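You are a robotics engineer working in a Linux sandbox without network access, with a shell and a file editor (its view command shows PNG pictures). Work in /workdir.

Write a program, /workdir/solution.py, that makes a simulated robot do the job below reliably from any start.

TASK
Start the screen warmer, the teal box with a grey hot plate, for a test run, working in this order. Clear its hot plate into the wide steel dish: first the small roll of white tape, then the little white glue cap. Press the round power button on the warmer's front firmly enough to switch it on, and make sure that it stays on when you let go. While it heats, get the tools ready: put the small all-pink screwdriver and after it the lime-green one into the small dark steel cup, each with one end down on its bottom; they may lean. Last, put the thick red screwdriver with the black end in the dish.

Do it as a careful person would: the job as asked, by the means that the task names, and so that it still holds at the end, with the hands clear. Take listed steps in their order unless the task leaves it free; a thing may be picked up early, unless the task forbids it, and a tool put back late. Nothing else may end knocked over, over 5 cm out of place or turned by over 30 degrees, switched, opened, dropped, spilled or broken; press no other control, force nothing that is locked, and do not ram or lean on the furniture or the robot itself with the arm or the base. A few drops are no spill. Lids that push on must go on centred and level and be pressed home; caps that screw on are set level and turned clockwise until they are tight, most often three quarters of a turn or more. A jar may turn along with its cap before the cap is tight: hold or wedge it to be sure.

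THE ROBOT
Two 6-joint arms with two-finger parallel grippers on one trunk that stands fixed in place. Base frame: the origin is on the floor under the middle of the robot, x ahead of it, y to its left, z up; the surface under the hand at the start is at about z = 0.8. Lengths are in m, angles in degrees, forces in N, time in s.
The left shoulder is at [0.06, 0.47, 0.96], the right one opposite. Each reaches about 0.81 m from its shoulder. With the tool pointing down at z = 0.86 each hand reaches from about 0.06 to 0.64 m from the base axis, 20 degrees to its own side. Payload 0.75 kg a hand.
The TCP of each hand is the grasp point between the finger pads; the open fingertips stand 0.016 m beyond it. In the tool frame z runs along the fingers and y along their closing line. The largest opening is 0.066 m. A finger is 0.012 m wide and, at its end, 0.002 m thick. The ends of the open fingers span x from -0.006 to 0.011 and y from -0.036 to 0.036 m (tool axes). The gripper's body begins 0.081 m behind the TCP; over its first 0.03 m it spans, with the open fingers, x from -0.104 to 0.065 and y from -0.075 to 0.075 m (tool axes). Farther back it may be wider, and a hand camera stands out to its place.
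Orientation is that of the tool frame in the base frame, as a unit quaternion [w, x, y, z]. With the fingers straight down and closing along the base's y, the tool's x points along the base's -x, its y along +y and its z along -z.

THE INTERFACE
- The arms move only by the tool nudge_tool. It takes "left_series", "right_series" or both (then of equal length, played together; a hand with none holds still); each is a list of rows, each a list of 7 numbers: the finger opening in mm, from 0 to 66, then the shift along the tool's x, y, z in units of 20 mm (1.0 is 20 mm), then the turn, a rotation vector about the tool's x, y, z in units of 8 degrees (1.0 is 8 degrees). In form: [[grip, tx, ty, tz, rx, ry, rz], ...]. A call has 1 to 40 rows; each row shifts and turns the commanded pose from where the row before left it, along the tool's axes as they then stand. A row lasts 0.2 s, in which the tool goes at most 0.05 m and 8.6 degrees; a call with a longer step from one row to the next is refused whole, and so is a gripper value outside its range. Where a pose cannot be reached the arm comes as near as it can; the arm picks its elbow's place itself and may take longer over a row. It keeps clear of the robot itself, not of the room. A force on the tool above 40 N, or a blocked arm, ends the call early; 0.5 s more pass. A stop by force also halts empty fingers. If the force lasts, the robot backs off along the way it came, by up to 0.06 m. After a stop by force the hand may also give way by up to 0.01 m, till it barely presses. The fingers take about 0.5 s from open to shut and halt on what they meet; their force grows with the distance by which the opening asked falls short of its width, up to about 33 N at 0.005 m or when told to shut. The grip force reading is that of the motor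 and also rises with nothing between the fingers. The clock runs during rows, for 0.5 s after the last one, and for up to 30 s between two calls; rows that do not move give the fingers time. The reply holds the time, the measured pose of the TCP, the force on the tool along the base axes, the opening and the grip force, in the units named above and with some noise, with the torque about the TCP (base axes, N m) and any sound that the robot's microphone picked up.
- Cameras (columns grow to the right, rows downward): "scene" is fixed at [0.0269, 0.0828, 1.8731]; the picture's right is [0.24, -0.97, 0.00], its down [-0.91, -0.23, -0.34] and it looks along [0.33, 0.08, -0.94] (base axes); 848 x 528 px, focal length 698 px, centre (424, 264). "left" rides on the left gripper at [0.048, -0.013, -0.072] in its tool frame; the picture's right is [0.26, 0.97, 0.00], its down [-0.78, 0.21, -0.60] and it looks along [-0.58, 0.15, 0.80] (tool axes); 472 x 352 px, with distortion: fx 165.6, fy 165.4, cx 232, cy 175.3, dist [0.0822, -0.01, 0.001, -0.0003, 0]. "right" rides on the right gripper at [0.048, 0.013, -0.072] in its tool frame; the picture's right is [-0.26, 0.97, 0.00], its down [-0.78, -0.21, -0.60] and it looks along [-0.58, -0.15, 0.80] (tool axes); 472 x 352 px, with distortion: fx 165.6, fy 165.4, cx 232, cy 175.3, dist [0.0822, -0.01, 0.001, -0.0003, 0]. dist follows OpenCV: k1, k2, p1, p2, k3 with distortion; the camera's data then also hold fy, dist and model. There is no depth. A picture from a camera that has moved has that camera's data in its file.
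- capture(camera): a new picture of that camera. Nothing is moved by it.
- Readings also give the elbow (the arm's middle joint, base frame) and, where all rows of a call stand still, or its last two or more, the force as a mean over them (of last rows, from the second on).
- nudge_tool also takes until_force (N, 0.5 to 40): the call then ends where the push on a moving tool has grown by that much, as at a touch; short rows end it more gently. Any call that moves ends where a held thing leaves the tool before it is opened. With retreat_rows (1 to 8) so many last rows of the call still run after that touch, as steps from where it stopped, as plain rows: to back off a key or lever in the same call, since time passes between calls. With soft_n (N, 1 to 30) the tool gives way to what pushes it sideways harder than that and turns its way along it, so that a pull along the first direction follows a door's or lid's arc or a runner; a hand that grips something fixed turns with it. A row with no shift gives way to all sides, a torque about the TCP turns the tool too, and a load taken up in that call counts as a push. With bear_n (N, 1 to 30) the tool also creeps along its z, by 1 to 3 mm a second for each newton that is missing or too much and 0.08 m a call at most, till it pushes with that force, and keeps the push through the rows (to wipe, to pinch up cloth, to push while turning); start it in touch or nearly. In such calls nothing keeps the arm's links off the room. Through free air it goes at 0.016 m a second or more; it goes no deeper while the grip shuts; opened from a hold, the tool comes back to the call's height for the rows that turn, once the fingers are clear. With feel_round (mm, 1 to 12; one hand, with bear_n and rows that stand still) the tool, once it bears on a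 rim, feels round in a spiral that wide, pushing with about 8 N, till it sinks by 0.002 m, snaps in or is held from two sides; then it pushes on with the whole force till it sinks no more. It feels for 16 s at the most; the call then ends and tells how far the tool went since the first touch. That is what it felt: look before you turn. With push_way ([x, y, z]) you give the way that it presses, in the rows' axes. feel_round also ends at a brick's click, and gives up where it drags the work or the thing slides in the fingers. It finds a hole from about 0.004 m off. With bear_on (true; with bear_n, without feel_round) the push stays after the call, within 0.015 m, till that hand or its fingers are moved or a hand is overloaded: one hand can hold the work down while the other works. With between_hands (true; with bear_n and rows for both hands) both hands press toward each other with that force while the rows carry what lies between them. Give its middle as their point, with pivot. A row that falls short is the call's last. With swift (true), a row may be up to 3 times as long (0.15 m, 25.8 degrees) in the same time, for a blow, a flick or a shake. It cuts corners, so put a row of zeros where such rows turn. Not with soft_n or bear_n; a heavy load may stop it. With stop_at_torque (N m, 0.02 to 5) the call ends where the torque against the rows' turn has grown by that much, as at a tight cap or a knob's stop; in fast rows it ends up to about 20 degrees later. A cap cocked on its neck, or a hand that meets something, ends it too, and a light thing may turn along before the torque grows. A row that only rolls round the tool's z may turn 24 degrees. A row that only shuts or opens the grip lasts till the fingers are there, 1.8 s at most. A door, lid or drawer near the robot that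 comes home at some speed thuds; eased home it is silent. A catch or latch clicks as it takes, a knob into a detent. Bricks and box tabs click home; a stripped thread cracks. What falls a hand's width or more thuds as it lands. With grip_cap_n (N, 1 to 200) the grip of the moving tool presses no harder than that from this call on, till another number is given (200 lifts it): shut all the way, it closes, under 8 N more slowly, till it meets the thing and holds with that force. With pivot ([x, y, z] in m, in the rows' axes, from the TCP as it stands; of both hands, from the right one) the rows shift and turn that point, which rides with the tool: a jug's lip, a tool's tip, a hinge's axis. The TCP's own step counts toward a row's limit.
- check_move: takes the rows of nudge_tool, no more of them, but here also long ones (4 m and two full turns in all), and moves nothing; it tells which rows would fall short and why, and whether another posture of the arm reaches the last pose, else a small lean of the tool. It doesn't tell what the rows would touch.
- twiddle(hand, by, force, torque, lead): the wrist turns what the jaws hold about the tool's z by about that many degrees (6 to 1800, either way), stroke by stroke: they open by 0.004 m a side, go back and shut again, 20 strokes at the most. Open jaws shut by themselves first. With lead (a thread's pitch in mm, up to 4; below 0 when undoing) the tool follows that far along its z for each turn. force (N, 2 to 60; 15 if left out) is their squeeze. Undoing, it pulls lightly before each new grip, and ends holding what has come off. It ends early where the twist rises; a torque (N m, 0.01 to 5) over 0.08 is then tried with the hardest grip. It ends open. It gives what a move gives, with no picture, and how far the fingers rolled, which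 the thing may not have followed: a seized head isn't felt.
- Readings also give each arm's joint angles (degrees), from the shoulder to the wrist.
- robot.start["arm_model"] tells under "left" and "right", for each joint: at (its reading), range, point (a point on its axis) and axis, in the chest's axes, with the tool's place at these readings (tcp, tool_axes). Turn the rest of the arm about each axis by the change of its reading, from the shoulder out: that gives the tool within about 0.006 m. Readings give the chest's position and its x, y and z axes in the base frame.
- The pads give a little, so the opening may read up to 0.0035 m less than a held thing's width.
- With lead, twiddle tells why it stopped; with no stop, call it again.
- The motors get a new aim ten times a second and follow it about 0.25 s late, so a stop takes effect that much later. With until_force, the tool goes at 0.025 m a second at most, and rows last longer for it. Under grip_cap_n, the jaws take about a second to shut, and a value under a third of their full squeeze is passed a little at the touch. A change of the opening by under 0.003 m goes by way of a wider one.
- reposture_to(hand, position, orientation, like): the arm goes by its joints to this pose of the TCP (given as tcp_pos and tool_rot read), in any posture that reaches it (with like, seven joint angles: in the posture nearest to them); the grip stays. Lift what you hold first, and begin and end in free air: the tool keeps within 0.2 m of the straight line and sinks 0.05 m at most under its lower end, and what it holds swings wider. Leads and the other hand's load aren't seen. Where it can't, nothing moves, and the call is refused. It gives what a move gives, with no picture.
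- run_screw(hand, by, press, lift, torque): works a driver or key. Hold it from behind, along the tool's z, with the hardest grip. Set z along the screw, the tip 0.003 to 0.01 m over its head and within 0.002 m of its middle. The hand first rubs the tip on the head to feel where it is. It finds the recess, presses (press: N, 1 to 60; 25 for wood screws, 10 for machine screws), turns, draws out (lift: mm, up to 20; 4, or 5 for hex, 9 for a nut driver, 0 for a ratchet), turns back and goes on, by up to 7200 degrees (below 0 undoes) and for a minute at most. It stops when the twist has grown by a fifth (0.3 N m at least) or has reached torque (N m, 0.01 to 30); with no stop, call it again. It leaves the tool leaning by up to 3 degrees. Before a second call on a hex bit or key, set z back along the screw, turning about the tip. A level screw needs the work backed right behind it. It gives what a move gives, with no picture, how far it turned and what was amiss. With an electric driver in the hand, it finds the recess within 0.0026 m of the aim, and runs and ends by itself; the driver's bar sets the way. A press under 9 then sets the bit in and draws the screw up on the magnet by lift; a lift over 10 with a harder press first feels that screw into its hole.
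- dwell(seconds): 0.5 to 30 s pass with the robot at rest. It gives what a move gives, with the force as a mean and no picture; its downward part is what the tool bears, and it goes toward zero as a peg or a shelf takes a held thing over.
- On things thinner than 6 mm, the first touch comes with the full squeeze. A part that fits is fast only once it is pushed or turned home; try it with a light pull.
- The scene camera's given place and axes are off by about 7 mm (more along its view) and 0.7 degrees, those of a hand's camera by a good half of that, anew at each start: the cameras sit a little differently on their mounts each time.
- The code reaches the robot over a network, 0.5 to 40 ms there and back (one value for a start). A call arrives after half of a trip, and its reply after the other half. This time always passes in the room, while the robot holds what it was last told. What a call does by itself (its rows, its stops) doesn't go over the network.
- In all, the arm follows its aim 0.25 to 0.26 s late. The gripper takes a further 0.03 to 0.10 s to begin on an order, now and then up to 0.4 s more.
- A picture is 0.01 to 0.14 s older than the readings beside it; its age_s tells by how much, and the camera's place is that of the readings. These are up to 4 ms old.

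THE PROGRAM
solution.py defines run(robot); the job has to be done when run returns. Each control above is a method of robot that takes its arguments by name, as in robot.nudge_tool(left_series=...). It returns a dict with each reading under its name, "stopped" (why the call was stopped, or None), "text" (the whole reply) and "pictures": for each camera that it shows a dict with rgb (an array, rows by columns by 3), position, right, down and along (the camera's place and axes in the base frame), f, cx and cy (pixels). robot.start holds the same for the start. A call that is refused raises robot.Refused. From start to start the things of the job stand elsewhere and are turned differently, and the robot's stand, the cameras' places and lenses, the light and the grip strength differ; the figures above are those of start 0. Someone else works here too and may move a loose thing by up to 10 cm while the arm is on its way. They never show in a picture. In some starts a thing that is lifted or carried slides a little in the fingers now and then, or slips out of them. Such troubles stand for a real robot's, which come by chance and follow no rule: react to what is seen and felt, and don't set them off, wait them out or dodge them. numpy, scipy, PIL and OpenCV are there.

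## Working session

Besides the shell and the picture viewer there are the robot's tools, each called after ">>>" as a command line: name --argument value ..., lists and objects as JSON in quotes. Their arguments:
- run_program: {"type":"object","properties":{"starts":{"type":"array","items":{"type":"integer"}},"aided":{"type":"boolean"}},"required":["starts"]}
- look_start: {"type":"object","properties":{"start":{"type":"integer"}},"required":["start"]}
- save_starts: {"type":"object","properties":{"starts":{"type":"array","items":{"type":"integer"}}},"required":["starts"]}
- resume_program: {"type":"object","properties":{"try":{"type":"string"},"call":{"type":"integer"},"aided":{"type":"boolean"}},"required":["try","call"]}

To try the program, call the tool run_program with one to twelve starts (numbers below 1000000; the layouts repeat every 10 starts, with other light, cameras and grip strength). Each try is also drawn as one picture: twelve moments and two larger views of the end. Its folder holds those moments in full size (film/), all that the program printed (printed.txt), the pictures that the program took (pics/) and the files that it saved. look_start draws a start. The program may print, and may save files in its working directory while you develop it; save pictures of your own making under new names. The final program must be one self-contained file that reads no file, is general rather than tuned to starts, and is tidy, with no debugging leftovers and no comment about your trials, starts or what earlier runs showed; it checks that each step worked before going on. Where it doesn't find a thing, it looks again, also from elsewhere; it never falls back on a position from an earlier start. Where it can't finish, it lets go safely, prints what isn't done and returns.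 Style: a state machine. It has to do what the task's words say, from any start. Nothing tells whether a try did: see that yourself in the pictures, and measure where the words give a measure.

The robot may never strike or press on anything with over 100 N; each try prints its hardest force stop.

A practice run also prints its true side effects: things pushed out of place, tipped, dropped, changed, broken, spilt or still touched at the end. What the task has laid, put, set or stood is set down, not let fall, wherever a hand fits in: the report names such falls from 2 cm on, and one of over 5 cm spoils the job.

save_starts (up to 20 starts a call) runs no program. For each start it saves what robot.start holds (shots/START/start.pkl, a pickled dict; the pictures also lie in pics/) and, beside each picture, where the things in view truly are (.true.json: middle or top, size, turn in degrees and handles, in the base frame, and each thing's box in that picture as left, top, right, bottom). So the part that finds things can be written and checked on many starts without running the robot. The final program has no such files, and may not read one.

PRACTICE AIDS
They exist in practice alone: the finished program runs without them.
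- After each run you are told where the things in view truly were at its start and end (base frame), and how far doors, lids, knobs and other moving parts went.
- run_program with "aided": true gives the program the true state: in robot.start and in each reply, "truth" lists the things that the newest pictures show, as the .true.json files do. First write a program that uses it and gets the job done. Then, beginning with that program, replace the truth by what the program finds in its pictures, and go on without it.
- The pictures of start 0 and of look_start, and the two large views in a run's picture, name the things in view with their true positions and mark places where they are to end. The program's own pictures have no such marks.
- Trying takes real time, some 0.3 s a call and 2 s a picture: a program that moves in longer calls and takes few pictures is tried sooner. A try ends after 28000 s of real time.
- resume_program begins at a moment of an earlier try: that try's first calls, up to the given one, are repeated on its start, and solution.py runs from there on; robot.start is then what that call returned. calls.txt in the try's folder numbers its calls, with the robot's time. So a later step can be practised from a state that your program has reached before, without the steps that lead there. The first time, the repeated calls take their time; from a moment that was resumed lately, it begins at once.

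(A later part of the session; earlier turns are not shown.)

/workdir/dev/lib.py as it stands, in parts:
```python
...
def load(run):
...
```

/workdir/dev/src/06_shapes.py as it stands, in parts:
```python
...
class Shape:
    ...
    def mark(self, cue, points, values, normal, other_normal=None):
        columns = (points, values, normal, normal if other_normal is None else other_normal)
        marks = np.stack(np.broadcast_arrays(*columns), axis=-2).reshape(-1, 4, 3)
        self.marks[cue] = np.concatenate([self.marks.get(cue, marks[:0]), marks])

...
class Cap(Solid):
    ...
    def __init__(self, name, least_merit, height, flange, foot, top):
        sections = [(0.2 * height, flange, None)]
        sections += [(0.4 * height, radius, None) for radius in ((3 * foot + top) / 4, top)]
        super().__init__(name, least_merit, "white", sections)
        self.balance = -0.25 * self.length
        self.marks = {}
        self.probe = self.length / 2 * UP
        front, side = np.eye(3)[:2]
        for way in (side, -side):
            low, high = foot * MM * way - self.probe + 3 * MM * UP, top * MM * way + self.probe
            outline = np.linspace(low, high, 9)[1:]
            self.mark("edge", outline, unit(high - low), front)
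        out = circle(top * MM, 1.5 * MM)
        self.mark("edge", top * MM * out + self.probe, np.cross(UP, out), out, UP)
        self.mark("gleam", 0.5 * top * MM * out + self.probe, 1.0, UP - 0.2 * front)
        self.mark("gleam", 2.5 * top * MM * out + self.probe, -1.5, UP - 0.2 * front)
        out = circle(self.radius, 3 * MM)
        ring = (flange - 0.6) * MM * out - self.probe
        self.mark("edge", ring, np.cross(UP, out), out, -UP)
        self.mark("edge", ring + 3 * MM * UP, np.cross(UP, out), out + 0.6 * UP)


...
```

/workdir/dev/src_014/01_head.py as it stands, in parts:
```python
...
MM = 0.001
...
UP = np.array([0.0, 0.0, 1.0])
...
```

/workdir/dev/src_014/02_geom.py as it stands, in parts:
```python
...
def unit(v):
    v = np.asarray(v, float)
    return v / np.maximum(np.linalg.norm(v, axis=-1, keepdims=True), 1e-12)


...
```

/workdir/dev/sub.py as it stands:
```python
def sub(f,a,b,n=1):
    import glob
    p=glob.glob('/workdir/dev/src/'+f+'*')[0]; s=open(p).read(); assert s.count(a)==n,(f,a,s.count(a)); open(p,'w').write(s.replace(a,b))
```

```bash
cd /workdir && cat dev/src/09_scout.py dev/src/10_job.py
```

```text
# ---------------------------------------------------------------------------- scouting

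# Stations, as in Arm.station. The tour shows the bench with the wrist in many postures.
PARKING = (65, 0.24, 0.28, 0, 0)
TOUR = (
    (25, 0.30, 0.28, 0, 0),
    (15, 0.38, 0.24, -50, 10),
    (-10, 0.30, 0.32, 45, -10),
    (-25, 0.42, 0.23, -90, 0),
    (-30, 0.40, 0.23, -150, 0),
    (-40, 0.36, 0.25, 60, 15),
    (-45, 0.52, 0.22, 0, 25),
    (-55, 0.42, 0.23, -45, -15),
)
# Pairs of directions, in degrees from the robot's own, from which a place is looked at.
SIGHTS = ((-50, 50), (-100, 5), (-5, 100))
TEXTURED_AREA = np.array([[0.2, -0.8], [1.1, 1.0]])


class Scout:
    """Leads the hands about the bench and keeps track of the things with the cameras."""

    def __init__(self, rig):
        self.rig = rig
        self.bench = Bench()
        self.planners = {arm: Planner(arm, self.bench) for arm in rig.arms.values()}
        self.arm = rig.arms["right"]

    def move(self, arm, goal):
        far = np.linalg.norm(difference(goal, arm.pose)[:2]) > 0.2
        arm.swing(self.planners[arm].route(goal, high=far and not arm.load))
        dbg('moved', arm.side, goal[:3, 3], difference(goal, arm.pose) / ([MM] * 3 + [DEG] * 3))

    def park(self, but=None):
        """Takes the arms out of the scene camera's sight and out of each other's way."""
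        for arm in sorted(self.planners, key=lambda arm: arm is not self.arm):
            station = arm.station(*PARKING)
            if arm is not but and np.linalg.norm(difference(station, arm.pose)[:3]) > 0.05:
                self.move(arm, station)

    def travel(self, arm, goal):
        """Makes this arm the working one, and takes its hand to the goal."""
        self.park(but=arm)
        self.arm = arm
        self.move(arm, goal)

    def look(self, camera=None):
        """A view, by default from the working hand, with the load masked as well."""
        view, load = self.rig.look(camera or self.arm.side), self.arm.load
        if load:
            view.hide(carry(self.arm.pose @ load.pose, load.shape.hull), margin=4)
        return view

    def overview(self):
        self.park()
        return self.look("scene")

    def tour(self):
        views = []
        for arm in reversed(self.planners):
            for station in TOUR:
                self.travel(arm, arm.station(*station))
                views.append(self.look())
        return views

    def survey(self):
        """Calibrates the robot and notes where the things are."""
        bench = self.bench
        for arm in self.planners:
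            arm.fold()
        bench.first_view = self.overview()
        views = [bench.first_view, *self.tour()]
        self.rig.calibration.fit(views, TEXTURED_AREA)
        bench.table = self.rig.calibration.table - 2 * MM
        holders = [WARMER, DISH, CUP]
        for shape in holders + [PINK, GREEN, RED]:
            pose, _ = bench.match(shape, views[:1])
            if pose is None or not bench.update(shape, views, pose[:3, 3], 0.3 * shape.length):
                bench.update(shape, views)
        bottoms = [bench.middle(s)[2] - s.length / 2 for s in holders if s in bench.poses]
        bench.table = np.median(bottoms + [bench.table])
        dbg('table', bench.table, self.rig.calibration.table)
        if WARMER in bench.poses:
            views = self.scan_plate()
            for shape in (TAPE, CAP):
                bench.note(shape, *bench.match_on(shape, WARMER, views))

    def go_and_look(self, target, distance, turn, slant):
        """A view of the target from the robot's side, or from so far round and so aslant."""
        options = []
        for arm in sorted(self.planners, key=lambda arm: arm is not self.arm):
            sight = tool_axes(heading_of(target - arm.chain.shoulder) + turn, slant)[:, 2]
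            options.append((*self.planners[arm].viewpoint(target, distance, sight), arm))
            if arm.load or options[-1][1] < 0.8:
                break
        pose, cost, arm = min(options, key=lambda option: option[1])
        dbg('viewpoint', arm.side, round(cost, 2), pose[:3, 3], pose[:3, 2])
        if cost > MOST_COST:
            raise Setback("no hand can get near enough to look")
        self.travel(arm, pose)
        if not arm.load and arm.grip < FULL_OPENING:
            arm.set_grip(FULL_OPENING)
        return self.look()

    def inspect(self, target, shape, turns):
        """Close views from several sides of a place where the shape may be."""
        return [self.go_and_look(target, 0.13 + shape.size, t * DEG, 33 * DEG) for t in turns]

    def scan_plate(self):
        """Close views of the hot plate's four quarters; its glare differs in each."""
        quarters = WARMER.PLATE * [(0.5, -0.5, 1), (0.5, 0.5, 1), (-0.5, 0.5, 1), (-0.5, -0.5, 1)]
        places, turns = carry(self.bench.poses[WARMER], quarters), (-50, -20, 20, 50)
        return [self.go_and_look(p, 0.16, t * DEG, 30 * DEG) for p, t in zip(places, turns)]

    def leads(self, shape):
        """Poses at which the shape may be, from ever wider searches."""
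        bench = self.bench
        yield bench.poses.get(shape)
        if shape in (TAPE, CAP) and WARMER in bench.poses:
            yield bench.match_on(shape, WARMER, self.scan_plate())[0]
        centre = bench.middle(shape) if shape in bench.poses else None
        views = [self.overview()]
        for wider in (False, True):
            views += self.tour() if wider else []
            pose, quality = bench.match(shape, views, None if wider else centre, reach=0.3)
            if quality > 0.7 * shape.least_merit:
                yield pose

    def find(self, shape):
        """Locates the shape, looking farther afield if need be; gives the close views of it."""
        sights = itertools.cycle(SIGHTS)
        for pose in self.leads(shape):
            views = []
            while pose is not None and len(views) < 4:
                place = pose[:3, 3]
                views += self.inspect(place, shape, next(sights))
                pose, quality = self.bench.match(shape, [*views, self.look("scene")], place)
                if quality >= shape.least_merit and np.linalg.norm(pose[:3, 3] - place) < 0.025:
                    break
            if views and self.bench.note(shape, pose, quality):
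                return views
        raise Setback(f"the {shape.name} is not to be seen")

    def take_stock(self, vessel, things):
        """Those of the things that are seen to rest in the vessel, from one side or another."""
        bench, views, missing = self.bench, self.find(vessel), set(things)
        place = bench.middle(vessel)
        for turns in ((), *SIGHTS[1:]):
            views += self.inspect(place, vessel, turns) if missing else []
            for thing in [thing for thing in things if thing in missing]:
                seen = bench.update(thing, views, place, vessel.radius)
                dbg('CHECK', thing.name, seen, seen and bench.rests_in(thing, vessel))
                if seen and bench.rests_in(thing, vessel):
                    missing.remove(thing)
        return set(things) - missing

    def require(self, *shapes):
        """Finds those of the shapes whose places are unknown or in doubt."""
        for shape in shapes:
            if not self.bench.knows(shape):
                self.find(shape)

    def confirm(self, vessel):
        """Makes sure from close by where a vessel stands, and how its contents lie."""
        bench, moved = self.bench, False
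        for _ in range(3):
            place = bench.middle(vessel)
            view = self.go_and_look(place, 0.13 + vessel.radius, 0.0, 30 * DEG)
            views = [view, self.look("scene")]
            if bench.follow(vessel, view):
                for thing in bench.contents(vessel) if moved else ():
                    bench.update(thing, views, bench.middle(vessel), vessel.radius)
                return
            moved = bench.update(vessel, views, place)
            if not moved:
                break
        bench.doubted.add(vessel)
        raise Setback(f"the {vessel.name} is no longer where it was")

    def refresh(self):
        """Looks from above for things that have left their places."""
        bench, view = self.bench, self.look("scene")
        stowed = bench.contents(DISH) + bench.contents(CUP)
        for shape in (WARMER, DISH, CUP, PINK, GREEN, RED):
            if shape in bench.poses and shape not in stowed and bench.gone(shape, view):
                bench.update(shape, [view], bench.middle(shape))

    def find_button(self):
        """The button's pose, and a view of the warmer's front."""
        warmer = self.bench.poses[WARMER]
        front = carry(warmer, WARMER.BODY[:1, None] * np.eye(3)[:1])[0]
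        turn = heading_of(-warmer[:3, 0]) - heading_of(front - self.arm.chain.shoulder)
        views = [self.go_and_look(front, 0.16, turn, 55 * DEG)]
        button, _ = self.bench.match_button(views)
        between = carry(button, Button.DISPLAY.mean(axis=0, keepdims=True) / 2)[0]
        turn = heading_of(-warmer[:3, 0]) - heading_of(between - self.arm.chain.shoulder)
        views.append(self.go_and_look(between, 0.12, turn, 55 * DEG))
        button, quality = self.bench.match_button(views)
        dbg('button', quality, button[:3, 3], [v.index for v in views])
        _STASH.append((BUTTON.name, button, quality, [v.index for v in views]))
        if quality < BUTTON.least_merit:
            raise Setback("the power button is not to be seen")
        return button, views[-1]

    def check_load(self):
        """Makes sure that the hand still has its load; gives how far that has slid in it."""
        arm, load = self.arm, self.arm.load
        if not arm.holds():
            raise Setback(f"the {load.shape.name} slipped out of the fingers")
        if load.shape is CAP:
            return 0.0  # The fingers hide too much of it to tell.
        before = carry(load.pose, load.shape.hull)
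        load.pose = match_load(load.shape, arm.pose, load.pose, self.rig.look(arm.side))
        return np.linalg.norm(carry(load.pose, load.shape.hull) - before, axis=1).max()


# ----------------------------------------------------------------------------- the job

Errand = collections.namedtuple("Errand", "words thing vessel")
ERRANDS = (
    Errand("put the tape roll in the dish", TAPE, DISH),
    Errand("put the glue cap in the dish", CAP, DISH),
    Errand("switch the warmer on", BUTTON, None),
    Errand("put the pink screwdriver in the cup", PINK, CUP),
    Errand("put the lime-green screwdriver in the cup", GREEN, CUP),
    Errand("put the red screwdriver in the dish", RED, DISH),
)
SWITCHING = ERRANDS[2]
MOST_SETBACKS = 7


class State(enum.Enum):
    SURVEY = enum.auto()
    NEXT = enum.auto()
    FIND = enum.auto()
    PICK = enum.auto()
    CARRY = enum.auto()
    PUT = enum.auto()
    CHECK = enum.auto()
    PRESS = enum.auto()
    REVIEW = enum.auto()
    RECOVER = enum.auto()
    PUT_BACK = enum.auto()
    FINISH = enum.auto()
    DONE = enum.auto()


class Job:
    """The state machine. Each state is a method of the same name that gives the next one."""

    def __init__(self, robot):
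        self.rig = Rig(robot)
        self.scout = Scout(self.rig)
        self.bench = self.scout.bench
        self.surveyed = False
        self.done = set()
        self.errand = ERRANDS[0]
        self.setbacks = collections.Counter()
        self.tried = collections.Counter()
        self.transfer = None

    @property
    def arm(self):
        return self.scout.arm

    def undone(self):
        return [errand for errand in ERRANDS if errand not in self.done]

    def run(self):
        state = State.SURVEY
        while state is not State.DONE and self.setbacks[self.errand] < MOST_SETBACKS + 5:
            dbg('=====', state.name, self.errand.thing.name)
            try:
                state = getattr(self, state.name.lower())()
            except (Setback, self.rig.robot.Refused) as trouble:
                print(f"Setback while trying to {self.errand.words}: {trouble}")
                dbg('SETBACK', trouble)
                self.setbacks[self.errand] += 1
                state = State.RECOVER
        undone = "; ".join(errand.words for errand in self.undone())
        print(f"Not done: {undone}." if undone else "The job is done.")

    def survey(self):
        self.scout.survey()
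        self.surveyed = True
        return State.NEXT

    def next(self):
        """Takes up the first errand that is not done."""
        self.errand = (self.undone() or [self.errand])[0]
        if self.setbacks[self.errand] >= MOST_SETBACKS:
            return State.FINISH
        if not self.surveyed:
            return State.SURVEY
        if not self.undone():
            return State.REVIEW
        self.scout.refresh()
        return State.PRESS if self.errand is SWITCHING else State.FIND

    def find(self):
        """Locates the thing, its vessel, and what may be in the hand's way."""
        _, thing, vessel = self.errand
        self.scout.require(WARMER, DISH, vessel, *{CAP} - {thing})
        self.scout.find(thing)
        self.bench.settle(thing)
        return State.CHECK if self.bench.rests_in(thing, vessel) else State.PICK

    def plan(self):
        """The easiest transfer that either arm can make; a way not yet tried is preferred."""
        _, thing, vessel = self.errand
        transfers = {
            (thing, planner, flip): Transfer(planner, thing, vessel, flip)
            for planner in self.scout.planners.values() if planner.reaches(thing)
            for flip in (0, 1)
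        }
        costs = {way: transfer.plan() for way, transfer in transfers.items()}
        dbg('plans', np.round(list(costs.values()), 2))
        ways = [way for way, cost in costs.items() if cost < MOST_COST]
        if not ways:
            raise Setback(f"no hand can take the {thing.name} to the {vessel.name}")
        way = min(ways, key=lambda way: costs[way] + 0.2 * self.tried[way] ** 2)
        self.tried[way] += 1
        return transfers[way]

    def pick(self):
        """Closes in on the thing under the hand camera's eye, grips it and lifts it."""
        thing = self.errand.thing
        transfer = self.transfer = self.plan()
        dbg('grasp', transfer.grasp / (MM, DEG, DEG), 'place', transfer.placement / (MM, MM, DEG, DEG, DEG))
        arm = transfer.planner.arm
        self.scout.travel(arm, backed(transfer.grasp_pose(), HOVER))
        arm.set_grip(transfer.opening(GRASP_GAP))
        for distance in (HOVER, 0.4 * HOVER):
            arm.steer(backed(transfer.grasp_pose(), distance), tries=1)
            if not self.bench.follow(thing, self.scout.look()):
                raise Setback(f"the {thing.name} is no longer where it was")
        grasp = transfer.grasp_pose()
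        if arm.steer(backed(grasp, 0.2 * HOVER), 0.025) > 5 * MM or arm.touch_down(grasp) > 7 * MM:
            raise Setback(f"the fingers met something above the {thing.name}")
        arm.set_grip(0.0, grip_cap_n=25 if thing.slender else 15)
        dbg('gripped', arm.opening, transfer.opening(0), arm.reading('grip_force'))
        if not 0.55 * transfer.opening(0) < arm.opening < transfer.opening(4 * MM):
            self.bench.doubted.add(thing)
            raise Setback(f"the fingers missed the {thing.name}")
        held = transfer.held(arm.pose[None], transfer.grasp[None])[0]
        held[1, 3] = 0
        arm.load = Load(thing, held, arm.pose)
        del self.bench.poses[thing]
        arm.rise(0.035)
        return State.CARRY

    def carry(self):
        self.scout.check_load()
        self.scout.confirm(self.errand.vessel)
        return State.PUT

    def put(self):
        """Lowers the load onto the vessel's bottom and lets go of it there."""
        arm, transfer, (_, thing, vessel) = self.arm, self.transfer, self.errand
        for _ in range(3):
            cost = transfer.replan(arm.load.pose)
            dbg('replan', round(cost, 2), transfer.placement / (MM, MM, DEG, DEG, DEG))
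            if cost > MOST_COST:
                raise Setback(f"there is no room for the {thing.name} in the {vessel.name}")
            self.scout.travel(arm, transfer.stops(arm.load.pose)[3])
            slid = self.scout.check_load()
            if slid < 8 * MM and transfer.placing_cost(arm.load.pose) < cost + 0.5:
                break
        if self.bench.gone(vessel, self.scout.look()):
            raise Setback(f"the {vessel.name} is no longer where it was")
        bottom, low, high, mouth, _, away = transfer.stops(arm.load.pose)
        for stop in (mouth, high, low):
            if arm.steer(stop, 0.03) > 7 * MM:
                raise Setback(f"the {thing.name} met something on its way down")
        arm.touch_down(bottom)
        self.release(away[:3, 3] - bottom[:3, 3])
        return State.CHECK

    def release(self, way_out):
        """Lets go of the load and draws the fingers back from it."""
        arm, load = self.arm, self.arm.load
        self.bench.poses[load.shape] = arm.pose @ load.pose
        self.bench.doubted.add(load.shape)
        _STASH.append((load.shape.name, arm.pose @ load.pose, -1, []))
        arm.load = None
        arm.set_grip(self.transfer.opening(RELEASE_GAP))
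        arm.shift(way_out, 0.03)

    def verify(self, vessel, expected):
        """Looks into the vessel; of these errands, those whose things rest in it are done."""
        seen = self.scout.take_stock(vessel, [errand.thing for errand in expected])
        self.done -= set(expected)
        self.done |= {errand for errand in expected if errand.thing in seen}

    def check(self):
        """Makes sure that the thing is in its vessel, and that the earlier ones still are."""
        vessel = self.errand.vessel
        expected = [e for e in ERRANDS if e.vessel is vessel and e in {self.errand, *self.done}]
        self.verify(vessel, expected)
        for errand in expected:
            if errand not in self.done:
                raise Setback(f"the {errand.thing.name} is not seen resting in the {vessel.name}")
        return State.NEXT

    def push(self, button):
        """Presses the button in short steps until it clicks, and then right home."""
        arm, inward = self.arm, -button[:3, 2]
        touch, cost = self.scout.planners[arm].press(button)
        if cost > MOST_COST:
            raise Setback("no finger can get at the power button")
        self.scout.travel(arm, shifted(touch, -0.03 * inward))
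        arm.set_grip(0.0, grip_cap_n=10)
        for distance in (0.016, 0.006):
            arm.steer(shifted(touch, -distance * inward), 0.03)
        for _ in range(8):
            error = difference(touch, arm.pose)[:3]
            arm.shift((error - inward * (error @ inward)) / 2 + 1.5 * MM * inward)
            dbg('push', difference(arm.pose, touch)[:3] / MM, arm.reading('force'))
            if "click" in str(self.rig.readings.get("heard")):
                break
        arm.shift(3.5 * MM * inward)
        dbg('push home', difference(arm.pose, touch)[:3] / MM, arm.reading('force'))
        arm.shift(-0.035 * inward)

    def press(self):
        """Switches the warmer on, unless its display shows that it is on already."""
        self.scout.require(WARMER)
        button, view = self.scout.find_button()
        if not display_lit(button, view):
            self.done.discard(SWITCHING)
            viewpoint = self.arm.pose
            self.push(button)
            self.scout.travel(self.arm, viewpoint)
            self.arm.set_grip(FULL_OPENING)
            self.rig.pause(2)
            if not display_lit(button, self.scout.look()):
                raise Setback("the warmer did not stay on")
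        self.done.add(SWITCHING)
        return State.NEXT

    def review(self):
        """Makes sure that what was done before the last errand still holds."""
        self.verify(CUP, [errand for errand in ERRANDS if errand.vessel is CUP])
        self.press()
        if self.undone():
            raise Setback("an earlier step no longer holds")
        return State.FINISH

    def recover(self):
        """Takes stock of what the hand holds, and gets it clear."""
        arm = self.arm
        self.rig.pause(1)
        if arm.load and not arm.holds():
            self.bench.poses[arm.load.shape] = pose = arm.pose @ arm.load.pose
            pose[2, 3] = self.bench.ground(pose[None, :3, 3])[0] + arm.load.shape.radius
            self.bench.doubted.add(arm.load.shape)
            arm.load = None
        if not arm.load:
            arm.set_grip(max(arm.grip, arm.opening + RELEASE_GAP * (arm.grip == 0)))
            arm.shift(0.015 * unit(UP - arm.pose[:3, 2]))
            arm.rise(0.04)
            return State.NEXT
        arm.load.setbacks += 1
        arm.rise(0.04)
        retry = arm.load.setbacks == 1 and self.setbacks[self.errand] < MOST_SETBACKS
        return State.CARRY if retry and self.bench.knows(self.errand.vessel) else State.PUT_BACK

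    def put_back(self):
        """Sets the load down where it was taken from."""
        arm = self.arm
        self.scout.travel(arm, shifted(arm.load.taken_at, 0.04 * UP))
        arm.touch_down(shifted(arm.load.taken_at, MM * UP))
        self.release(0.04 * unit(UP - arm.pose[:3, 2]))
        return State.NEXT

    def finish(self):
        self.scout.park()
        return State.DONE


def run(robot):
    Job(robot).run()
```

```bash
cd /workdir && cat dev/t7.py dev/rec.py dev/inject.py dev/sub.py dev/lib.py dev/replay.py dev/sum.sh dev/show.sh; diff /tmp/06.bak dev/src/06_shapes.py; ls; ls runs 2>/dev/null | tail -30
```

```text
exec(open('/workdir/dev/replay.py').read())
import os
def cases():
    if os.path.exists('/tmp/t7.pkl'): return pickle.load(open('/tmp/t7.pkl','rb'))
    out=[]
    for f in sorted(glob.glob('/workdir/runs/01[456]_*/log.pkl')):
        run=f.split('/')[3]; d,vs,rig=load(run+'/'); seen=set(); tr={}; last={}
        for i,c in enumerate(d['calls']):
            for t in c[2].get('truth',[]):
                if t['name'] in('glue cap','tape roll'): last=dict(last); last[t['name']]=(np.array(t['centre']),t['tilt'])
            tr[i+1]=last
        for n,p,q,idx in d['stash']:
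            if n!='glue cap' or p is None or q<0 or len(idx)>5 or tuple(idx) in seen or vs[idx[0]].camera=='scene' and len(idx)==1: continue
            seen.add(tuple(idx)); B=bench_at(d,vs,max(idx)); T=tr[vs[max(idx)].call].get('glue cap')
            if T is None or (len(idx)>1 and len([o for o in out if o[0]==run])>14): continue
            out.append((run,idx,{s.name:P for s,P in B.poses.items()},p,T,[vs[i].__dict__ for i in [0]+idx]))
    pickle.dump(out,open('/tmp/t7.pkl','wb')); return out
def mk(dd):
    v=View.__new__(View); v.__dict__.update(dd); return v
def one(case):
    run,idx,poses,p,(c,tilt),V=case; V=[mk(x) for x in V]; B=Bench(); B.first_view=V[0]; V=V[1:]; B.poses={SH[n]:P for n,P in poses.items()}
    if len(V)==1:
        B.poses[CAP]=p; P,q=B.match_in_place(CAP,V); fs=[]
        for dy in (-0.025,0.025): B.poses[CAP]=shifted(p,V[0].pose[:3,0]*(1,1,0)*dy); fs.append(B.match_in_place(CAP,V)[1])
        return ('follow',tilt>60,q,max(fs),run,idx)
    h=B.holder_at(c); clear=B.unhidden(CAP,h,V); r={}
    for up in (True,False):
        s=np.concatenate([showing_colour(CAP,x,clear) for x in B.seeds(CAP,h,up,c,0.1)])
        if h is None: s=B.newly_there(s,V)
        if h is DISH: s=s[h.room_inside(B.local(h,carry(s,CAP.spine))).min(axis=1)>0]
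        far=np.linalg.norm(s[:,:3,3]-c,axis=1)>0.022
        if up==(tilt<60):
            P,q=best_match(CAP,s,clear,B.freedom); r['true']=q if P is not None and np.linalg.norm(P[:3,3]-c)<0.012 else -q
        P,q=best_match(CAP,s[far],clear,B.freedom); r[up]=q if P is not None and np.linalg.norm(P[:3,3]-c)>0.02 else 0
    return (h.name[-4:] if h else 'table',tilt>60,r['true'],r[True],r[False],run,idx)
if __name__=='__main__':
    import multiprocessing as mp
    C=cases(); R=mp.Pool(2).map(one,C); pickle.dump(R,open('/tmp/t7r.pkl','wb'))
    for key in sorted({r[:2] for r in R}):
        X=np.array([r[2:-2] for r in R if r[:2]==key]); f=lambda a:' '.join('%d'%round(100*x) for x in a)
        print(key,len(X),'true low:',f(np.sort(X[:,0])[:14]),'med',f([np.median(X[:,0])]),'| false high:',*[f(np.sort(X[:,k])[::-1][:4])+' ;' for k in range(1,X.shape[1])])


# ---- development only
import pickle as _pickle, time as _time, traceback as _tb, builtins as _bi
_DBG=open('dbg.txt','w'); _STASH=[]; _CLOCK=[0,0]
def dbg(*a):
    with np.printoptions(suppress=True,precision=4,linewidth=220): _bi.print(f'[{_CLOCK[0]} {_CLOCK[1]:.0f}s]',*a,file=_DBG,flush=True)
def dbg_match(shape,holder,matches,views):
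    pose,q=max(matches,key=lambda m:m[1]); _STASH.append((shape.name,pose,q,[v.index for v in views]))
    dbg('match',shape.name,'on',holder and holder.name,round(q,2),None if pose is None else (pose[:3,3],pose[:3,2].round(2)),[v.index for v in views][-4:])
class _Rec:
    def __init__(s,r): s.r=r; s.start=r.start; s.Refused=r.Refused; s.calls=[]
    def __getattr__(s,n):
        def f(**k):
            out=getattr(s.r,n)(**k); _CLOCK[0]+=1; _CLOCK[1]=out.get('clock',_CLOCK[1])
            s.calls.append((n,k,{a:b for a,b in out.items() if a!='pictures'}))
            if out['stopped']: dbg('STOPPED',n,out['stopped'])
            extra=[l for l in out['text'].split('\n') if 'sound' in l or 'heard' in l or 'micro' in l]
            if extra: dbg('SOUND',extra)
            return out
        return f
_VIEWS=[]
_look=Rig.look
def _look2(self,camera,*a,**k):
    v=_look(self,camera,*a,**k)
    _VIEWS.append(dict(call=_CLOCK[0],cam=camera,view=v,readings={a:b for a,b in self.readings.items() if a not in('pictures','text','arm_model')},cal=self.calibration.values.copy()))
    v.index=len(_VIEWS)-1
    return v
Rig.look=_look2
_run=run
def run(robot):
    r=_Rec(robot); t=_time.process_time()
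    try: _run(r)
    except BaseException:
        dbg(_tb.format_exc()); raise
    finally:
        dbg('cpu',_time.process_time()-t)
        vs=[]
        for x in _VIEWS:
            d={k:v for k,v in x['view'].__dict__.items() if k in('camera','rgb','read_pose','pose','focal','centre','distortion','joints','index')}
            d['clear']=np.packbits(x['view'].clear>0.5); vs.append(dict(x,view=d))
        _pickle.dump(dict(start={k:v for k,v in robot.start.items() if k!='pictures'},calls=r.calls,views=vs,stash=_STASH),open('log.pkl','wb'))


# ---- experiment: lose loads on the way
_send=Arm.send; _INJ={}
def _send2(self,aims,**o):
    if not _INJ:
        r=np.random.default_rng(int(abs(self.rig.robot.start['pictures']['scene']['position'][0])*1e6))
        things=[TAPE,CAP,PINK,GREEN,RED]
        for i in r.choice(5,3,replace=False): _INJ[things[i]]=int(r.integers(6,60))
        dbg('INJECT plan',[(k.name,v) for k,v in _INJ.items()])
    sh=self.load and self.load.shape
    if sh in _INJ and _INJ[sh]>0:
        if _INJ[sh]>len(aims): _INJ[sh]-=len(aims)
        else:
            _send(self,aims[:_INJ[sh]],**o); _INJ[sh]=0
            self.grip=self.opening+0.008; _send(self,[self.aim]*3); self.grip=0.0; _send(self,[self.aim]*3)
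            dbg('INJECT dropped',sh.name,self.pose[:3,3],self.opening)
            self.aim,self.lag=self.read_pose(),np.zeros(6)
            raise Setback('injected drop')
    _send(self,aims,**o)
Arm.send=_send2
def sub(f,a,b,n=1):
    import glob
    p=glob.glob('/workdir/dev/src/'+f+'*')[0]; s=open(p).read(); assert s.count(a)==n,(f,a,s.count(a)); open(p,'w').write(s.replace(a,b))
import glob,pickle,sys,json
sys.path.insert(0,'/workdir/dev')
from mont import mont,wr
for f in sorted(glob.glob('/workdir/dev/src/*.py')): exec(compile(open(f).read(),f,'exec'))
np.set_printoptions(suppress=True,precision=4,linewidth=200)
def dbg(*a): pass
dbg_match=dbg; _STASH=[]; _VIEWS=[]
def load(run):
    d=pickle.load(open(glob.glob(f'/workdir/runs/{run}*/log.pkl'.replace('/*/','/'))[0],'rb')); vs=[]
    for x in d['views']:
        v=View.__new__(View); v.__dict__.update(x['view']); h,w=v.rgb.shape[:2]
        v.clear=np.unpackbits(v.clear)[:h*w].reshape(h,w).astype(np.float32); v.readings=x['readings']; v.call=x['call']; v.cal=x['cal']; vs.append(v)
    class Rb: start=d['start']
    rig=Rig(Rb); rig.calibration.values=vs[-1].cal.copy() if vs else 0
    for v in vs: v.pose=rig.calibration.camera_pose(v)
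    return d,vs,rig
def shown(v,gamma=0.8):
    im=(255*(v.rgb/255.)**gamma).astype(np.uint8); e=cv2.morphologyEx((v.clear>0.5).astype(np.uint8),cv2.MORPH_GRADIENT,np.ones((2,2)))>0; im[e]=(255,0,255); return im
def dots(im,v,P,col=(0,255,0),s=1):
    for u in v.project(np.reshape(P,(-1,3))):
        if u[0]>-500: cv2.circle(im,(int(round((u[0]+.5)*s-.5)),int(round((u[1]+.5)*s-.5))),1,col,-1)
    return im
def plane(v,o,a,b,w,h,res,tick=10,gamma=0.7):
    u,t=np.meshgrid(np.arange(-w/2,w/2,res),np.arange(-h/2,h/2,res)); P=np.array(o)+u[...,None]*np.array(a)+t[...,None]*np.array(b)
    uv=v.project(P).astype(np.float32); im=cv2.remap(v.rgb,uv[...,0],uv[...,1],cv2.INTER_CUBIC)
    im=(255*(im/255.)**gamma).astype(np.uint8)
    if tick:
      for i in range(-20,21):
        for j in range(-20,21):
            cv2.circle(im,(int(round((w/2+i*tick/1000)/res)),int(round((h/2+j*tick/1000)/res))),2 if i==0 or j==0 else 1,(0,255,255) if i and j else (255,255,0),-1)
    return im
def handpose(rig,v,side):
    rig.readings=v.readings; return rig.arms[side].pose
exec(open('/workdir/dev/lib.py').read())
exec(open('/workdir/dev/pt.py').read())
SH={s.name:s for s in (WARMER,DISH,CUP,TAPE,CAP,PINK,GREEN,RED)}
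def bench_at(d,vs,last_view):
    B=Bench(); B.first_view=vs[0]; B.table=0.8
    for name,pose,q,idx in d['stash']:
        if idx and max(idx)>last_view: break
        if name in SH and pose is not None and (q>=SH[name].least_merit or q==-1): B.poses[SH[name]]=pose
    return B
def report(T):
    P=T.planner; tools,depth=T.grasp_poses(T.grasp[None]); held=T.held(tools,T.grasp[None]); st=T.place_stops(T.placement[None],held)[0]
    def o(p): return f'tilt {180-lean_of(p)/DEG:.0f} zhead {heading_of(p[:3,2])/DEG:.0f} xhead {heading_of(-p[:3,0])/DEG:.0f} yslope {np.arcsin(p[2,1])/DEG:.0f} m {P.chain.margin(P.chain.inverse(p))/DEG:.0f} bend {P.chain.bend(P.chain.inverse(p))/DEG:.0f}'
    print('   grasp s',round((T.grasp[0]+T.thing.length/2)*1e3),'ang',round(T.grasp[1]/DEG),'depth',(depth*1e3).round(1),o(tools[0]),'room',(P.room(tools,T.opening(GRASP_GAP),T.thing)*1e3).round())
    print('   place',(T.placement*[1e3,1e3,57.3,57.3,57.3]).round(),o(st[0]),'room',(P.room(st,T.opening(RELEASE_GAP),T.thing)*1e3).round(),'m',round((P.chain.margin(P.chain.inverse(st))/DEG).min()),end='')
    pl=T.placed(T.placement[None])[0,0]; sk=carry(pl,T.thing.skin)
    print('   wall',round(T.bench.distance(sk,[T.vessel])*1e3),'others',round(T.bench.distance(sk,P.others(T.thing,T.vessel))*1e3),'placing',T.placing_cost(held[0]).round(2))
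    return pl
#!/bin/bash
# usage: sum.sh RUNPREFIX ; one line of key numbers per start
for d in /workdir/runs/$1*; do python3 - $d <<'P'
import sys,re
d=sys.argv[1]; L=open(d+'/dbg.txt').read().split('\n'); o={}
for l in L:
    m=re.match(r'\[(\d+) \d+s\] (load|follow|in place|replan|plans|button|gone\?)\s*(.*)',l)
    if not m: continue
    k,r=m.group(2),m.group(3)
    if k=='plans': v=min(map(float,re.findall(r'[\d.]+',r))); n=''
    else:
        n=re.match(r'[a-z\- ]*',r).group(0).strip(); v=float(re.search(r'-?\d+\.\d+',r).group(0)); n={'steel dish':'dish','steel cup':'cup'}.get(n,n[:4])
    o.setdefault(k,{}).setdefault(n,[]).append(v)
print(d.split('/')[-1],[l for l in L if 'cpu' in l])
for k in o:
    print('  ',k,*( [f'{n}:{min(v):.2f}' for n,v in o[k].items()] if k not in('plans','replan') else [f'{x:.1f}' for x in o[k]['']]))
print('  ',*[l[:110] for l in L if 'SETBACK' in l or 'SLID' in l or 'Traceback' in l],sep='\n    ')
P
done
#!/bin/bash
# usage: show.sh run [from_call [to_call]]
f=$(ls /workdir/runs/$1*/dbg.txt | head -1)
awk -v a=${2:-40} -v b=${3:-99999} '{n=substr($1,2)+0} n>=a && n<=b' $f | sed -e 's/array(//g; s/  */ /g; s/\[ /[/g; s/ \]/]/g; s/; the commanded pose.*//; s/nudge_tool stopped//' -e 's/\(\.[0-9][0-9][0-9]\)[0-9]*/\1/g' | grep -v -E "${4:-XXXX}" | cut -c1-170
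154,155d153
<             self.mark("gleam", outline[::2] + 3.5 * MM * way, -0.75, front)
<         self.mark("gleam", np.linspace(-0.3, 0.4, 4)[:, None] * self.length * UP + top * MM * front, 1.0, front)
__pycache__
dev
pics
runs
shots
solution.py
start0
view
009_start2
010_start2
010_start3
010_start4
010_start5
011_start2
012_start2
012_start4
013_start13
013_start6
013_start7
013_start8
013_start9
014_start21
014_start26
014_start28
014_start30
014_start47
014_start55
015_start26
015_start30
015_start62
015_start73
015_start84
015_start99
016_start101
016_start102
016_start103
016_start104
016_start105
```

```bash
cd /workdir && export OMP_NUM_THREADS=1 && ls -la /tmp/t7.pkl; python3 - <<'E'
exec(open('/workdir/dev/sub.py').read())
sub('06','''            self.mark("edge", outline, unit(high - low), front)
''','''            self.mark("edge", outline, unit(high - low), front)
            self.mark("gleam", outline[1::3] + 3.5 * MM * way, -0.5, front)
        middle = np.linspace(-0.3, 0.4, 3)[:, None] * self.length * UP
        self.mark("gleam", middle + top * MM * front, 0.7, front)
''')
E
time python3 dev/t7.py
```

```text
-rw-r--r-- 1 agent agent 544028786 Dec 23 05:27 /tmp/t7.pkl
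('dish', False) 27 true low: 38 38 42 42 43 43 45 46 49 49 51 51 51 53 med 53 | false high: 36 31 30 29 ; 39 38 31 30 ;
('dish', True) 5 true low: -23 0 35 37 40 med 35 | false high: 21 19 15 11 ; 33 30 29 23 ;
('follow', False) 53 true low: 24 27 29 30 32 32 36 38 38 40 40 43 43 44 med 64 | false high: 20 19 17 16 ;
('follow', True) 7 true low: 10 63 64 65 67 69 70 med 65 | false high: 17 11 11 7 ;
('rmer', False) 55 true low: -17 -16 20 21 21 22 25 26 29 32 37 40 42 44 med 52 | false high: 22 21 21 20 ; 43 41 37 35 ;
('table', False) 2 true low: 52 62 med 57 | false high: 11 0 ; 27 18 ;
('table', True) 8 true low: 42 54 58 60 61 64 65 68 med 61 | false high: 36 32 27 23 ; 45 43 33 32 ;
real	3m0.474s
user	5m6.835s
sys	0m4.369s
```

```bash
cd /workdir && python3 - <<'E'
import pickle
R=pickle.load(open('/tmp/t7r.pkl','rb'))
for r in R:
    if (r[0]=='rmer' and r[2]<0.42) or (r[0]=='dish' and r[1]) or (r[0]=='follow' and r[2]<0.37): print(r[0],r[1],*['%.2f'%x for x in r[2:-2]],r[-2],r[-1])
E
bash dev/show.sh 016_start104 40 330 'step|moved|viewpoint|load|in place' | head -120
```

```text
rmer False 0.37 0.21 0.41 014_start21 [17, 18, 19, 20]
rmer False 0.22 0.15 0.23 014_start30 [17, 18, 19, 20]
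rmer False 0.21 0.14 0.34 014_start30 [22, 23, 24, 25]
rmer False 0.40 0.15 0.22 014_start47 [36, 37, 38]
rmer False 0.25 0.17 0.23 015_start30 [17, 18, 19, 20]
rmer False 0.21 0.17 0.27 015_start30 [22, 23, 24, 25]
rmer False -0.16 0.16 0.35 015_start73 [17, 18, 19, 20]
rmer False -0.17 0.17 0.30 015_start73 [22, 23, 24, 25]
follow False 0.24 0.05 016_start101 [49]
follow False 0.36 0.12 016_start101 [55]
follow False 0.32 0.11 016_start101 [61]
follow True 0.10 0.11 016_start101 [104]
rmer False 0.20 0.16 0.24 016_start102 [17, 18, 19, 20]
rmer False 0.26 0.17 0.26 016_start102 [22, 23, 24, 25]
dish True 0.37 0.21 0.30 016_start102 [60, 61]
dish True 0.35 0.19 0.29 016_start102 [60, 61, 63, 64]
dish True -0.23 0.15 0.23 016_start102 [68, 69, 70]
dish True 0.40 0.11 0.33 016_start102 [68, 69, 71, 72, 73]
dish True -0.00 0.00 0.00 016_start102 [74, 75, 76, 77]
follow False 0.32 0.13 016_start104 [39]
follow False 0.29 0.20 016_start104 [45]
follow False 0.27 0.12 016_start104 [50]
follow False 0.30 0.17 016_start104 [56]
rmer False 0.29 0.16 0.23 016_start105 [17, 18, 19, 20]
rmer False 0.32 0.16 0.24 016_start105 [22, 23, 24, 25]
[44 125s] match tape roll on screen warmer 0.66 ([0.427, 0.578, 0.892]), [0., 0., 1.])) [17, 18, 19, 20]
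[44 125s] match glue cap on screen warmer 0.5 ([0.358, 0.579, 0.896]), [0., 0., 1.])) [17, 18, 19, 20]
[44 125s] ===== NEXT tape roll
[45 125s] gone? steel dish 0.46 21
[45 125s] gone? steel cup 0.54 21
[45 125s] gone? pink screwdriver 0.52 21
[45 125s] gone? lime-green screwdriver 0.49 21
[45 125s] gone? red screwdriver 0.41 21
[45 125s] ===== FIND tape roll
[50 142s] match tape roll on screen warmer 0.53 ([0.428, 0.579, 0.891]), [0., 0., 1.])) [22, 23, 24]
[50 142s] ===== PICK tape roll
[50 142s] plans [2.08 2.45]
[50 142s] grasp [2.52 43.171 81.744] place [-3.443 18.556 -43.545 0. 0.]
[54 155s] follow tape roll 0.69 [-0.178 -0.607 -1.008] 25
[56 157s] follow tape roll 0.67 [0.085 0.150 0.321] 26
[59 162s] touch [-0.809 0.755 2.240] [1.8 -1.1 5.7]
[61 165s] gripped 0.031 0.033 13.3
[62 167s] ===== CARRY tape roll
[66 172s] follow steel dish 0.57 [0.063 0.476 -0.180] 28
[66 172s] ===== PUT tape roll
[66 172s] replan 2.18 [-2.898 18.959 -43.745 0. 0.]
[73 187s] touch [-0.333 -0.745 -1.627] [-16.2 13.3 7.1]
[74 188s] eased [-0.637 0.056 -3.733] [-17. 14.1 -1.3]
[77 194s] ===== CHECK tape roll
[85 215s] match steel dish on None 0.56 ([0.595, -0.019, 0.821]), [0., 0., 1.])) [32, 33, 34]
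[85 215s] match tape roll on steel dish 0.63 ([0.593 , 0.001, 0.820]), [0., 0., 1.])) [32, 33]
[85 215s] CHECK tape roll True True
[85 215s] ===== NEXT tape roll
[86 215s] gone? screen warmer 0.62 35
[86 215s] gone? steel dish 0.45 35
[86 215s] gone? steel cup 0.42 35
[86 215s] gone? pink screwdriver 0.52 35
[86 215s] gone? lime-green screwdriver 0.48 35
[86 215s] gone? red screwdriver 0.4 35
[86 215s] ===== FIND glue cap
[91 228s] match glue cap on screen warmer 0.54 ([0.358, 0.579, 0.895]), [0., 0., 1.])) [36, 37, 38]
[91 228s] ===== PICK glue cap
[91 228s] plans [2.26 2.13]
[91 228s] grasp [0.628 37.764 -178.716] place [-13.848 46.824 -57.818 0. 0.]
[96 244s] follow glue cap 0.32 [2.237 0.396 -0.811] 39
[96 244s] SETBACK the glue cap is no longer where it was
[96 244s] ===== RECOVER glue cap
[101 251s] ===== NEXT glue cap
[102 251s] gone? steel dish 0.46 40
[102 251s] gone? steel cup 0.54 40
[102 251s] gone? pink screwdriver 0.52 40
[102 251s] gone? lime-green screwdriver 0.49 40
[102 251s] gone? red screwdriver 0.41 40
[102 251s] ===== FIND glue cap
[109 263s] match glue cap on screen warmer 0.56 ([0.358, 0.579, 0.895]), [0., 0., 1.])) [41, 42, 43]
[109 263s] ===== PICK glue cap
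[109 263s] plans [2.26 2.13]
[109 263s] grasp [-0.349 51.000 -106.599] place [31.109 26.265 -32.718 0. 0.]
[114 284s] follow glue cap 0.64 [1.262 0.311 -1.353] 44
[116 286s] follow glue cap 0.34 [-0.187 -1.107 3.756] 45
[116 286s] SETBACK the glue cap is no longer where it was
[116 286s] ===== RECOVER glue cap
[121 293s] ===== NEXT glue cap
[122 293s] gone? steel dish 0.46 46
[122 293s] gone? steel cup 0.54 46
[122 293s] gone? pink screwdriver 0.52 46
[122 293s] gone? lime-green screwdriver 0.48 46
[122 293s] gone? red screwdriver 0.41 46
[122 293s] ===== FIND glue cap
[129 305s] match glue cap on screen warmer 0.52 ([0.358, 0.579, 0.895]), [0., 0., 1.])) [47, 48, 49]
[129 305s] ===== PICK glue cap
[129 305s] plans [2.26 2.13]
[129 305s] grasp [0.628 37.764 -178.716] place [-13.848 46.824 -57.818 0. 0.]
[134 322s] follow glue cap 0.26 [1.635 0.137 -0.636] 50
[134 322s] SETBACK the glue cap is no longer where it was
[134 322s] ===== RECOVER glue cap
[139 329s] ===== NEXT glue cap
[140 329s] gone? steel dish 0.46 51
[140 329s] gone? steel cup 0.53 51
[140 329s] gone? pink screwdriver 0.52 51
[140 329s] gone? lime-green screwdriver 0.49 51
[140 329s] gone? red screwdriver 0.41 51
[140 329s] ===== FIND glue cap
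[147 340s] match glue cap on screen warmer 0.53 ([0.358, 0.579 , 0.896]), [0., 0., 1.])) [52, 53, 54]
[147 340s] ===== PICK glue cap
[147 340s] plans [2.26 2.13]
[147 340s] grasp [-0.349 51.000 -106.599] place [31.109 26.265 -32.718 0. 0.]
[152 361s] follow glue cap 0.64 [1.483 0.181 -1.059] 55
[154 363s] follow glue cap 0.35 [-0.309 -0.861 3.129] 56
[156 367s] touch [-0.735 -0.659 -1.305] [11.8 11. -3.2]
[158 370s] gripped 0.0 0.012 0.3
[158 370s] SETBACK the fingers missed the glue cap
[158 370s] ===== RECOVER glue cap
[163 377s] ===== NEXT glue cap
[164 377s] gone? steel dish 0.46 57
[164 377s] gone? steel cup 0.53 57
[164 377s] gone? pink screwdriver 0.52 57
[164 377s] gone? lime-green screwdriver 0.48 57
[164 377s] gone? red screwdriver 0.41 57
[164 377s] ===== FIND glue cap
[171 389s] match glue cap on screen warmer 0.18 ([0.329 , 0.629, 0.895]), [0., 0., 1.])) [58, 59, 60]
[171 389s] match glue cap on None 0.33 ([0.279, 0.578, 0.808]), [0.04, 1. , -0.09])) [58, 59, 60]
[171 389s] match glue cap on steel dish 0.0 None [58, 59, 60]
[171 389s] match glue cap on steel cup 0.0 None [58, 59, 60]
[176 404s] match glue cap on None 0.22 ([0.218, 0.508, 0.812]), [0., 0., 1.])) [59, 61, 62, 63]
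[176 404s] match glue cap on screen warmer 0.11 ([0.329, 0.627, 0.898]), [0., 0., 1.])) [59, 61, 62, 63]
[176 404s] match glue cap on steel dish 0.0 None [59, 61, 62, 63]
[176 404s] match glue cap on steel cup 0.0 None [59, 61, 62, 63]
[184 419s] match glue cap on screen warmer 0.11 ([0.36 , 0.565, 0.898]), [0., 0., 1.])) [64, 65, 66, 67]
[189 431s] match glue cap on screen warmer 0.14 ([0.408, 0.653, 0.894]), [0., 0., 1.])) [68, 69, 70]
[189 431s] match glue cap on None 0.32 ([0.436, 0.492, 0.811]), [0., 0., 1.])) [68, 69, 70]
[189 431s] match glue cap on steel dish 0.0 None [68, 69, 70]
[189 431s] match glue cap on steel cup 0.0 None [68, 69, 70]
[194 446s] match glue cap on None 0.42 ([0.409, 0.419, 0.805]), [0.78, -0.61, -0.09])) [69, 71, 72, 73]
[194 446s] ===== PICK glue cap
[194 446s] plans [3.27 3.13]
[194 446s] grasp [-4.622 120.240 -0.013] place [-5.120 48.517 -5.367 90. -20.289]
[199 467s] follow glue cap 0.54 [-0.757 0.443 -0.081] 74
[201 469s] follow glue cap 0.61 [0.148 0.122 -0.026] 75
[203 473s] touch [-0.590 0.067 -0.998] [-8.1 0.7 5.7]
[205 476s] gripped 0.011 0.012 13.1
[206 478s] ===== CARRY glue cap
[209 483s] follow steel dish 0.65 [0.243 0.165 0.032] 76
[209 483s] ===== PUT glue cap
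[209 483s] replan 2.45 [-2.523 50.085 6.837 90. -24.700]
```

```bash
cd /workdir && for r in 016_start102 015_start73 016_start105; do echo $r; bash dev/show.sh $r 40 130 'step|moved|viewpoint|load|in place|gone|steel|screwdr' | head -24; done
```

```text
016_start102
[44 124s] match tape roll on screen warmer 0.53 ([0.428, 0.577, 0.892]), [0., 0., 1.])) [17, 18, 19, 20]
[44 124s] match glue cap on screen warmer 0.2 ([0.358, 0.578 , 0.894]), [0., 0., 1.])) [17, 18, 19, 20]
[44 124s] ===== NEXT tape roll
[45 124s] ===== FIND tape roll
[53 143s] match glue cap on screen warmer 0.26 ([0.359, 0.577, 0.895]), [0., 0., 1.])) [22, 23, 24, 25]
[58 157s] match glue cap on screen warmer 0.54 ([0.358, 0.578, 0.895]), [0., 0., 1.])) [26, 27, 28]
[63 168s] match tape roll on screen warmer 0.55 ([0.428, 0.577, 0.892]), [0., 0., 1.])) [29, 30, 31]
[63 168s] ===== PICK tape roll
[63 168s] plans [2.09 2.42]
[63 168s] grasp [2.519 43.171 134.800] place [-3.558 18.545 -43.397 0. 0.]
[68 183s] follow tape roll 0.61 [0.438 -0.063 -0.660] 32
[70 185s] follow tape roll 0.6 [0.108 -0.015 -0.200] 33
[72 189s] touch [0.265 -0.095 0.464] [19.9 0.2 -3.7]
[74 192s] gripped 0.031 0.033 12.5
[75 194s] ===== CARRY tape roll
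[79 199s] ===== PUT tape roll
[79 199s] replan 1.87 [-4.416 19.321 -43.756 0. 0.]
[88 216s] touch [0.895 0.360 -1.461] [3.8 -3.2 5.3]
[91 221s] ===== CHECK tape roll
[99 240s] CHECK tape roll True True
[99 240s] ===== NEXT tape roll
[100 240s] ===== FIND glue cap
[105 254s] match glue cap on screen warmer 0.51 ([0.358, 0.577, 0.895]), [0., 0., 1.])) [43, 44, 45]
[105 254s] ===== PICK glue cap
015_start73
[44 122s] match tape roll on screen warmer 0.55 ([0.431, 0.576 , 0.892]), [0., 0., 1.])) [17, 18, 19, 20]
[44 122s] match glue cap on screen warmer 0.23 ([0.365, 0.535, 0.892]), [-0.07, -1. , -0.01])) [17, 18, 19, 20]
[44 122s] ===== NEXT tape roll
[45 122s] ===== FIND tape roll
[53 142s] match glue cap on screen warmer 0.26 ([0.365, 0.535, 0.892]), [-0.08, -1. , 0.03])) [22, 23, 24, 25]
[58 156s] match glue cap on None 0.28 ([0.308, 0.548, 0.812]), [0., 0., 1.])) [26, 27, 28]
[58 156s] match glue cap on screen warmer 0.52 ([0.362, 0.576, 0.894]), [0., 0., 1.])) [26, 27, 28]
[63 169s] match glue cap on screen warmer 0.58 ([0.362, 0.576, 0.895]), [0., 0., 1.])) [27, 29, 30, 31]
[68 181s] match tape roll on screen warmer 0.56 ([0.431, 0.576, 0.891]), [0., 0., 1.])) [32, 33, 34]
[68 181s] ===== PICK tape roll
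[68 181s] plans [2.26 2.47]
[68 181s] grasp [2.52 44.471 -111.085] place [-3.795 18.605 -44.166 0. 0.]
[73 199s] follow tape roll 0.63 [1.041 -0.471 0.249] 35
[75 201s] follow tape roll 0.62 [-0.187 -0.049 0.220] 36
[77 205s] touch [-0.778 -0.181 -0.237] [17.9 11.5 -2.7]
[79 208s] gripped 0.031 0.033 15.8
[80 210s] ===== CARRY tape roll
[84 219s] ===== PUT tape roll
[84 219s] replan 1.97 [-3.843 18.199 -43.541 0. 0.]
[90 233s] touch [-0.742 0.018 -0.878] [-16.4 13.1 4.4]
[93 238s] ===== CHECK tape roll
[101 258s] CHECK tape roll True True
[101 258s] ===== NEXT tape roll
[102 258s] ===== FIND glue cap
016_start105
[42 92s] match screen warmer on None 0.65 ([0.390, 0.649, 0.842]), [-0., 0., 1.])) [0]
[42 92s] match screen warmer on None 0.67 ([0.389, 0.649, 0.840]), [-0., 0., 1.])) [13, 14, 15, 16]
[42 92s] table 0.799 0.802
[50 133s] match tape roll on screen warmer 0.54 ([0.424, 0.580, 0.889]), [0., 0., 1.])) [17, 18, 19, 20]
[50 133s] match glue cap on screen warmer 0.3 ([0.354, 0.581, 0.892]), [0., 0., 1.])) [17, 18, 19, 20]
[50 133s] ===== NEXT tape roll
[51 133s] ===== FIND tape roll
[59 153s] match glue cap on screen warmer 0.32 ([0.355, 0.581, 0.892]), [0., 0., 1.])) [22, 23, 24, 25]
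[64 167s] match glue cap on screen warmer 0.48 ([0.354, 0.581, 0.892]), [0., 0., 1.])) [26, 27, 28]
[69 179s] match tape roll on screen warmer 0.41 ([0.425, 0.581, 0.888]), [0., 0., 1.])) [29, 30, 31]
[69 179s] ===== PICK tape roll
[69 179s] plans [2.01 2.39]
[69 179s] grasp [2.519 42.652 95.065] place [-3.354 18.538 -43.805 0. 0.]
[73 192s] follow tape roll 0.6 [0.037 -0.585 -0.984] 32
[75 194s] follow tape roll 0.54 [-0.208 -0.014 0.060] 33
[77 198s] touch [0.482 0.066 0.882] [1.4 -2.1 4.1]
[79 201s] gripped 0.031 0.033 12.7
[80 203s] ===== CARRY tape roll
[84 208s] ===== PUT tape roll
[84 208s] replan 1.76 [-2.825 18.706 -43.490 0. 0.]
[87 217s] INJECT dropped tape roll [0.563 0.017 0.908] 0.0
[87 217s] SETBACK injected drop
[87 217s] ===== RECOVER tape roll
[92 225s] ===== NEXT tape roll
```

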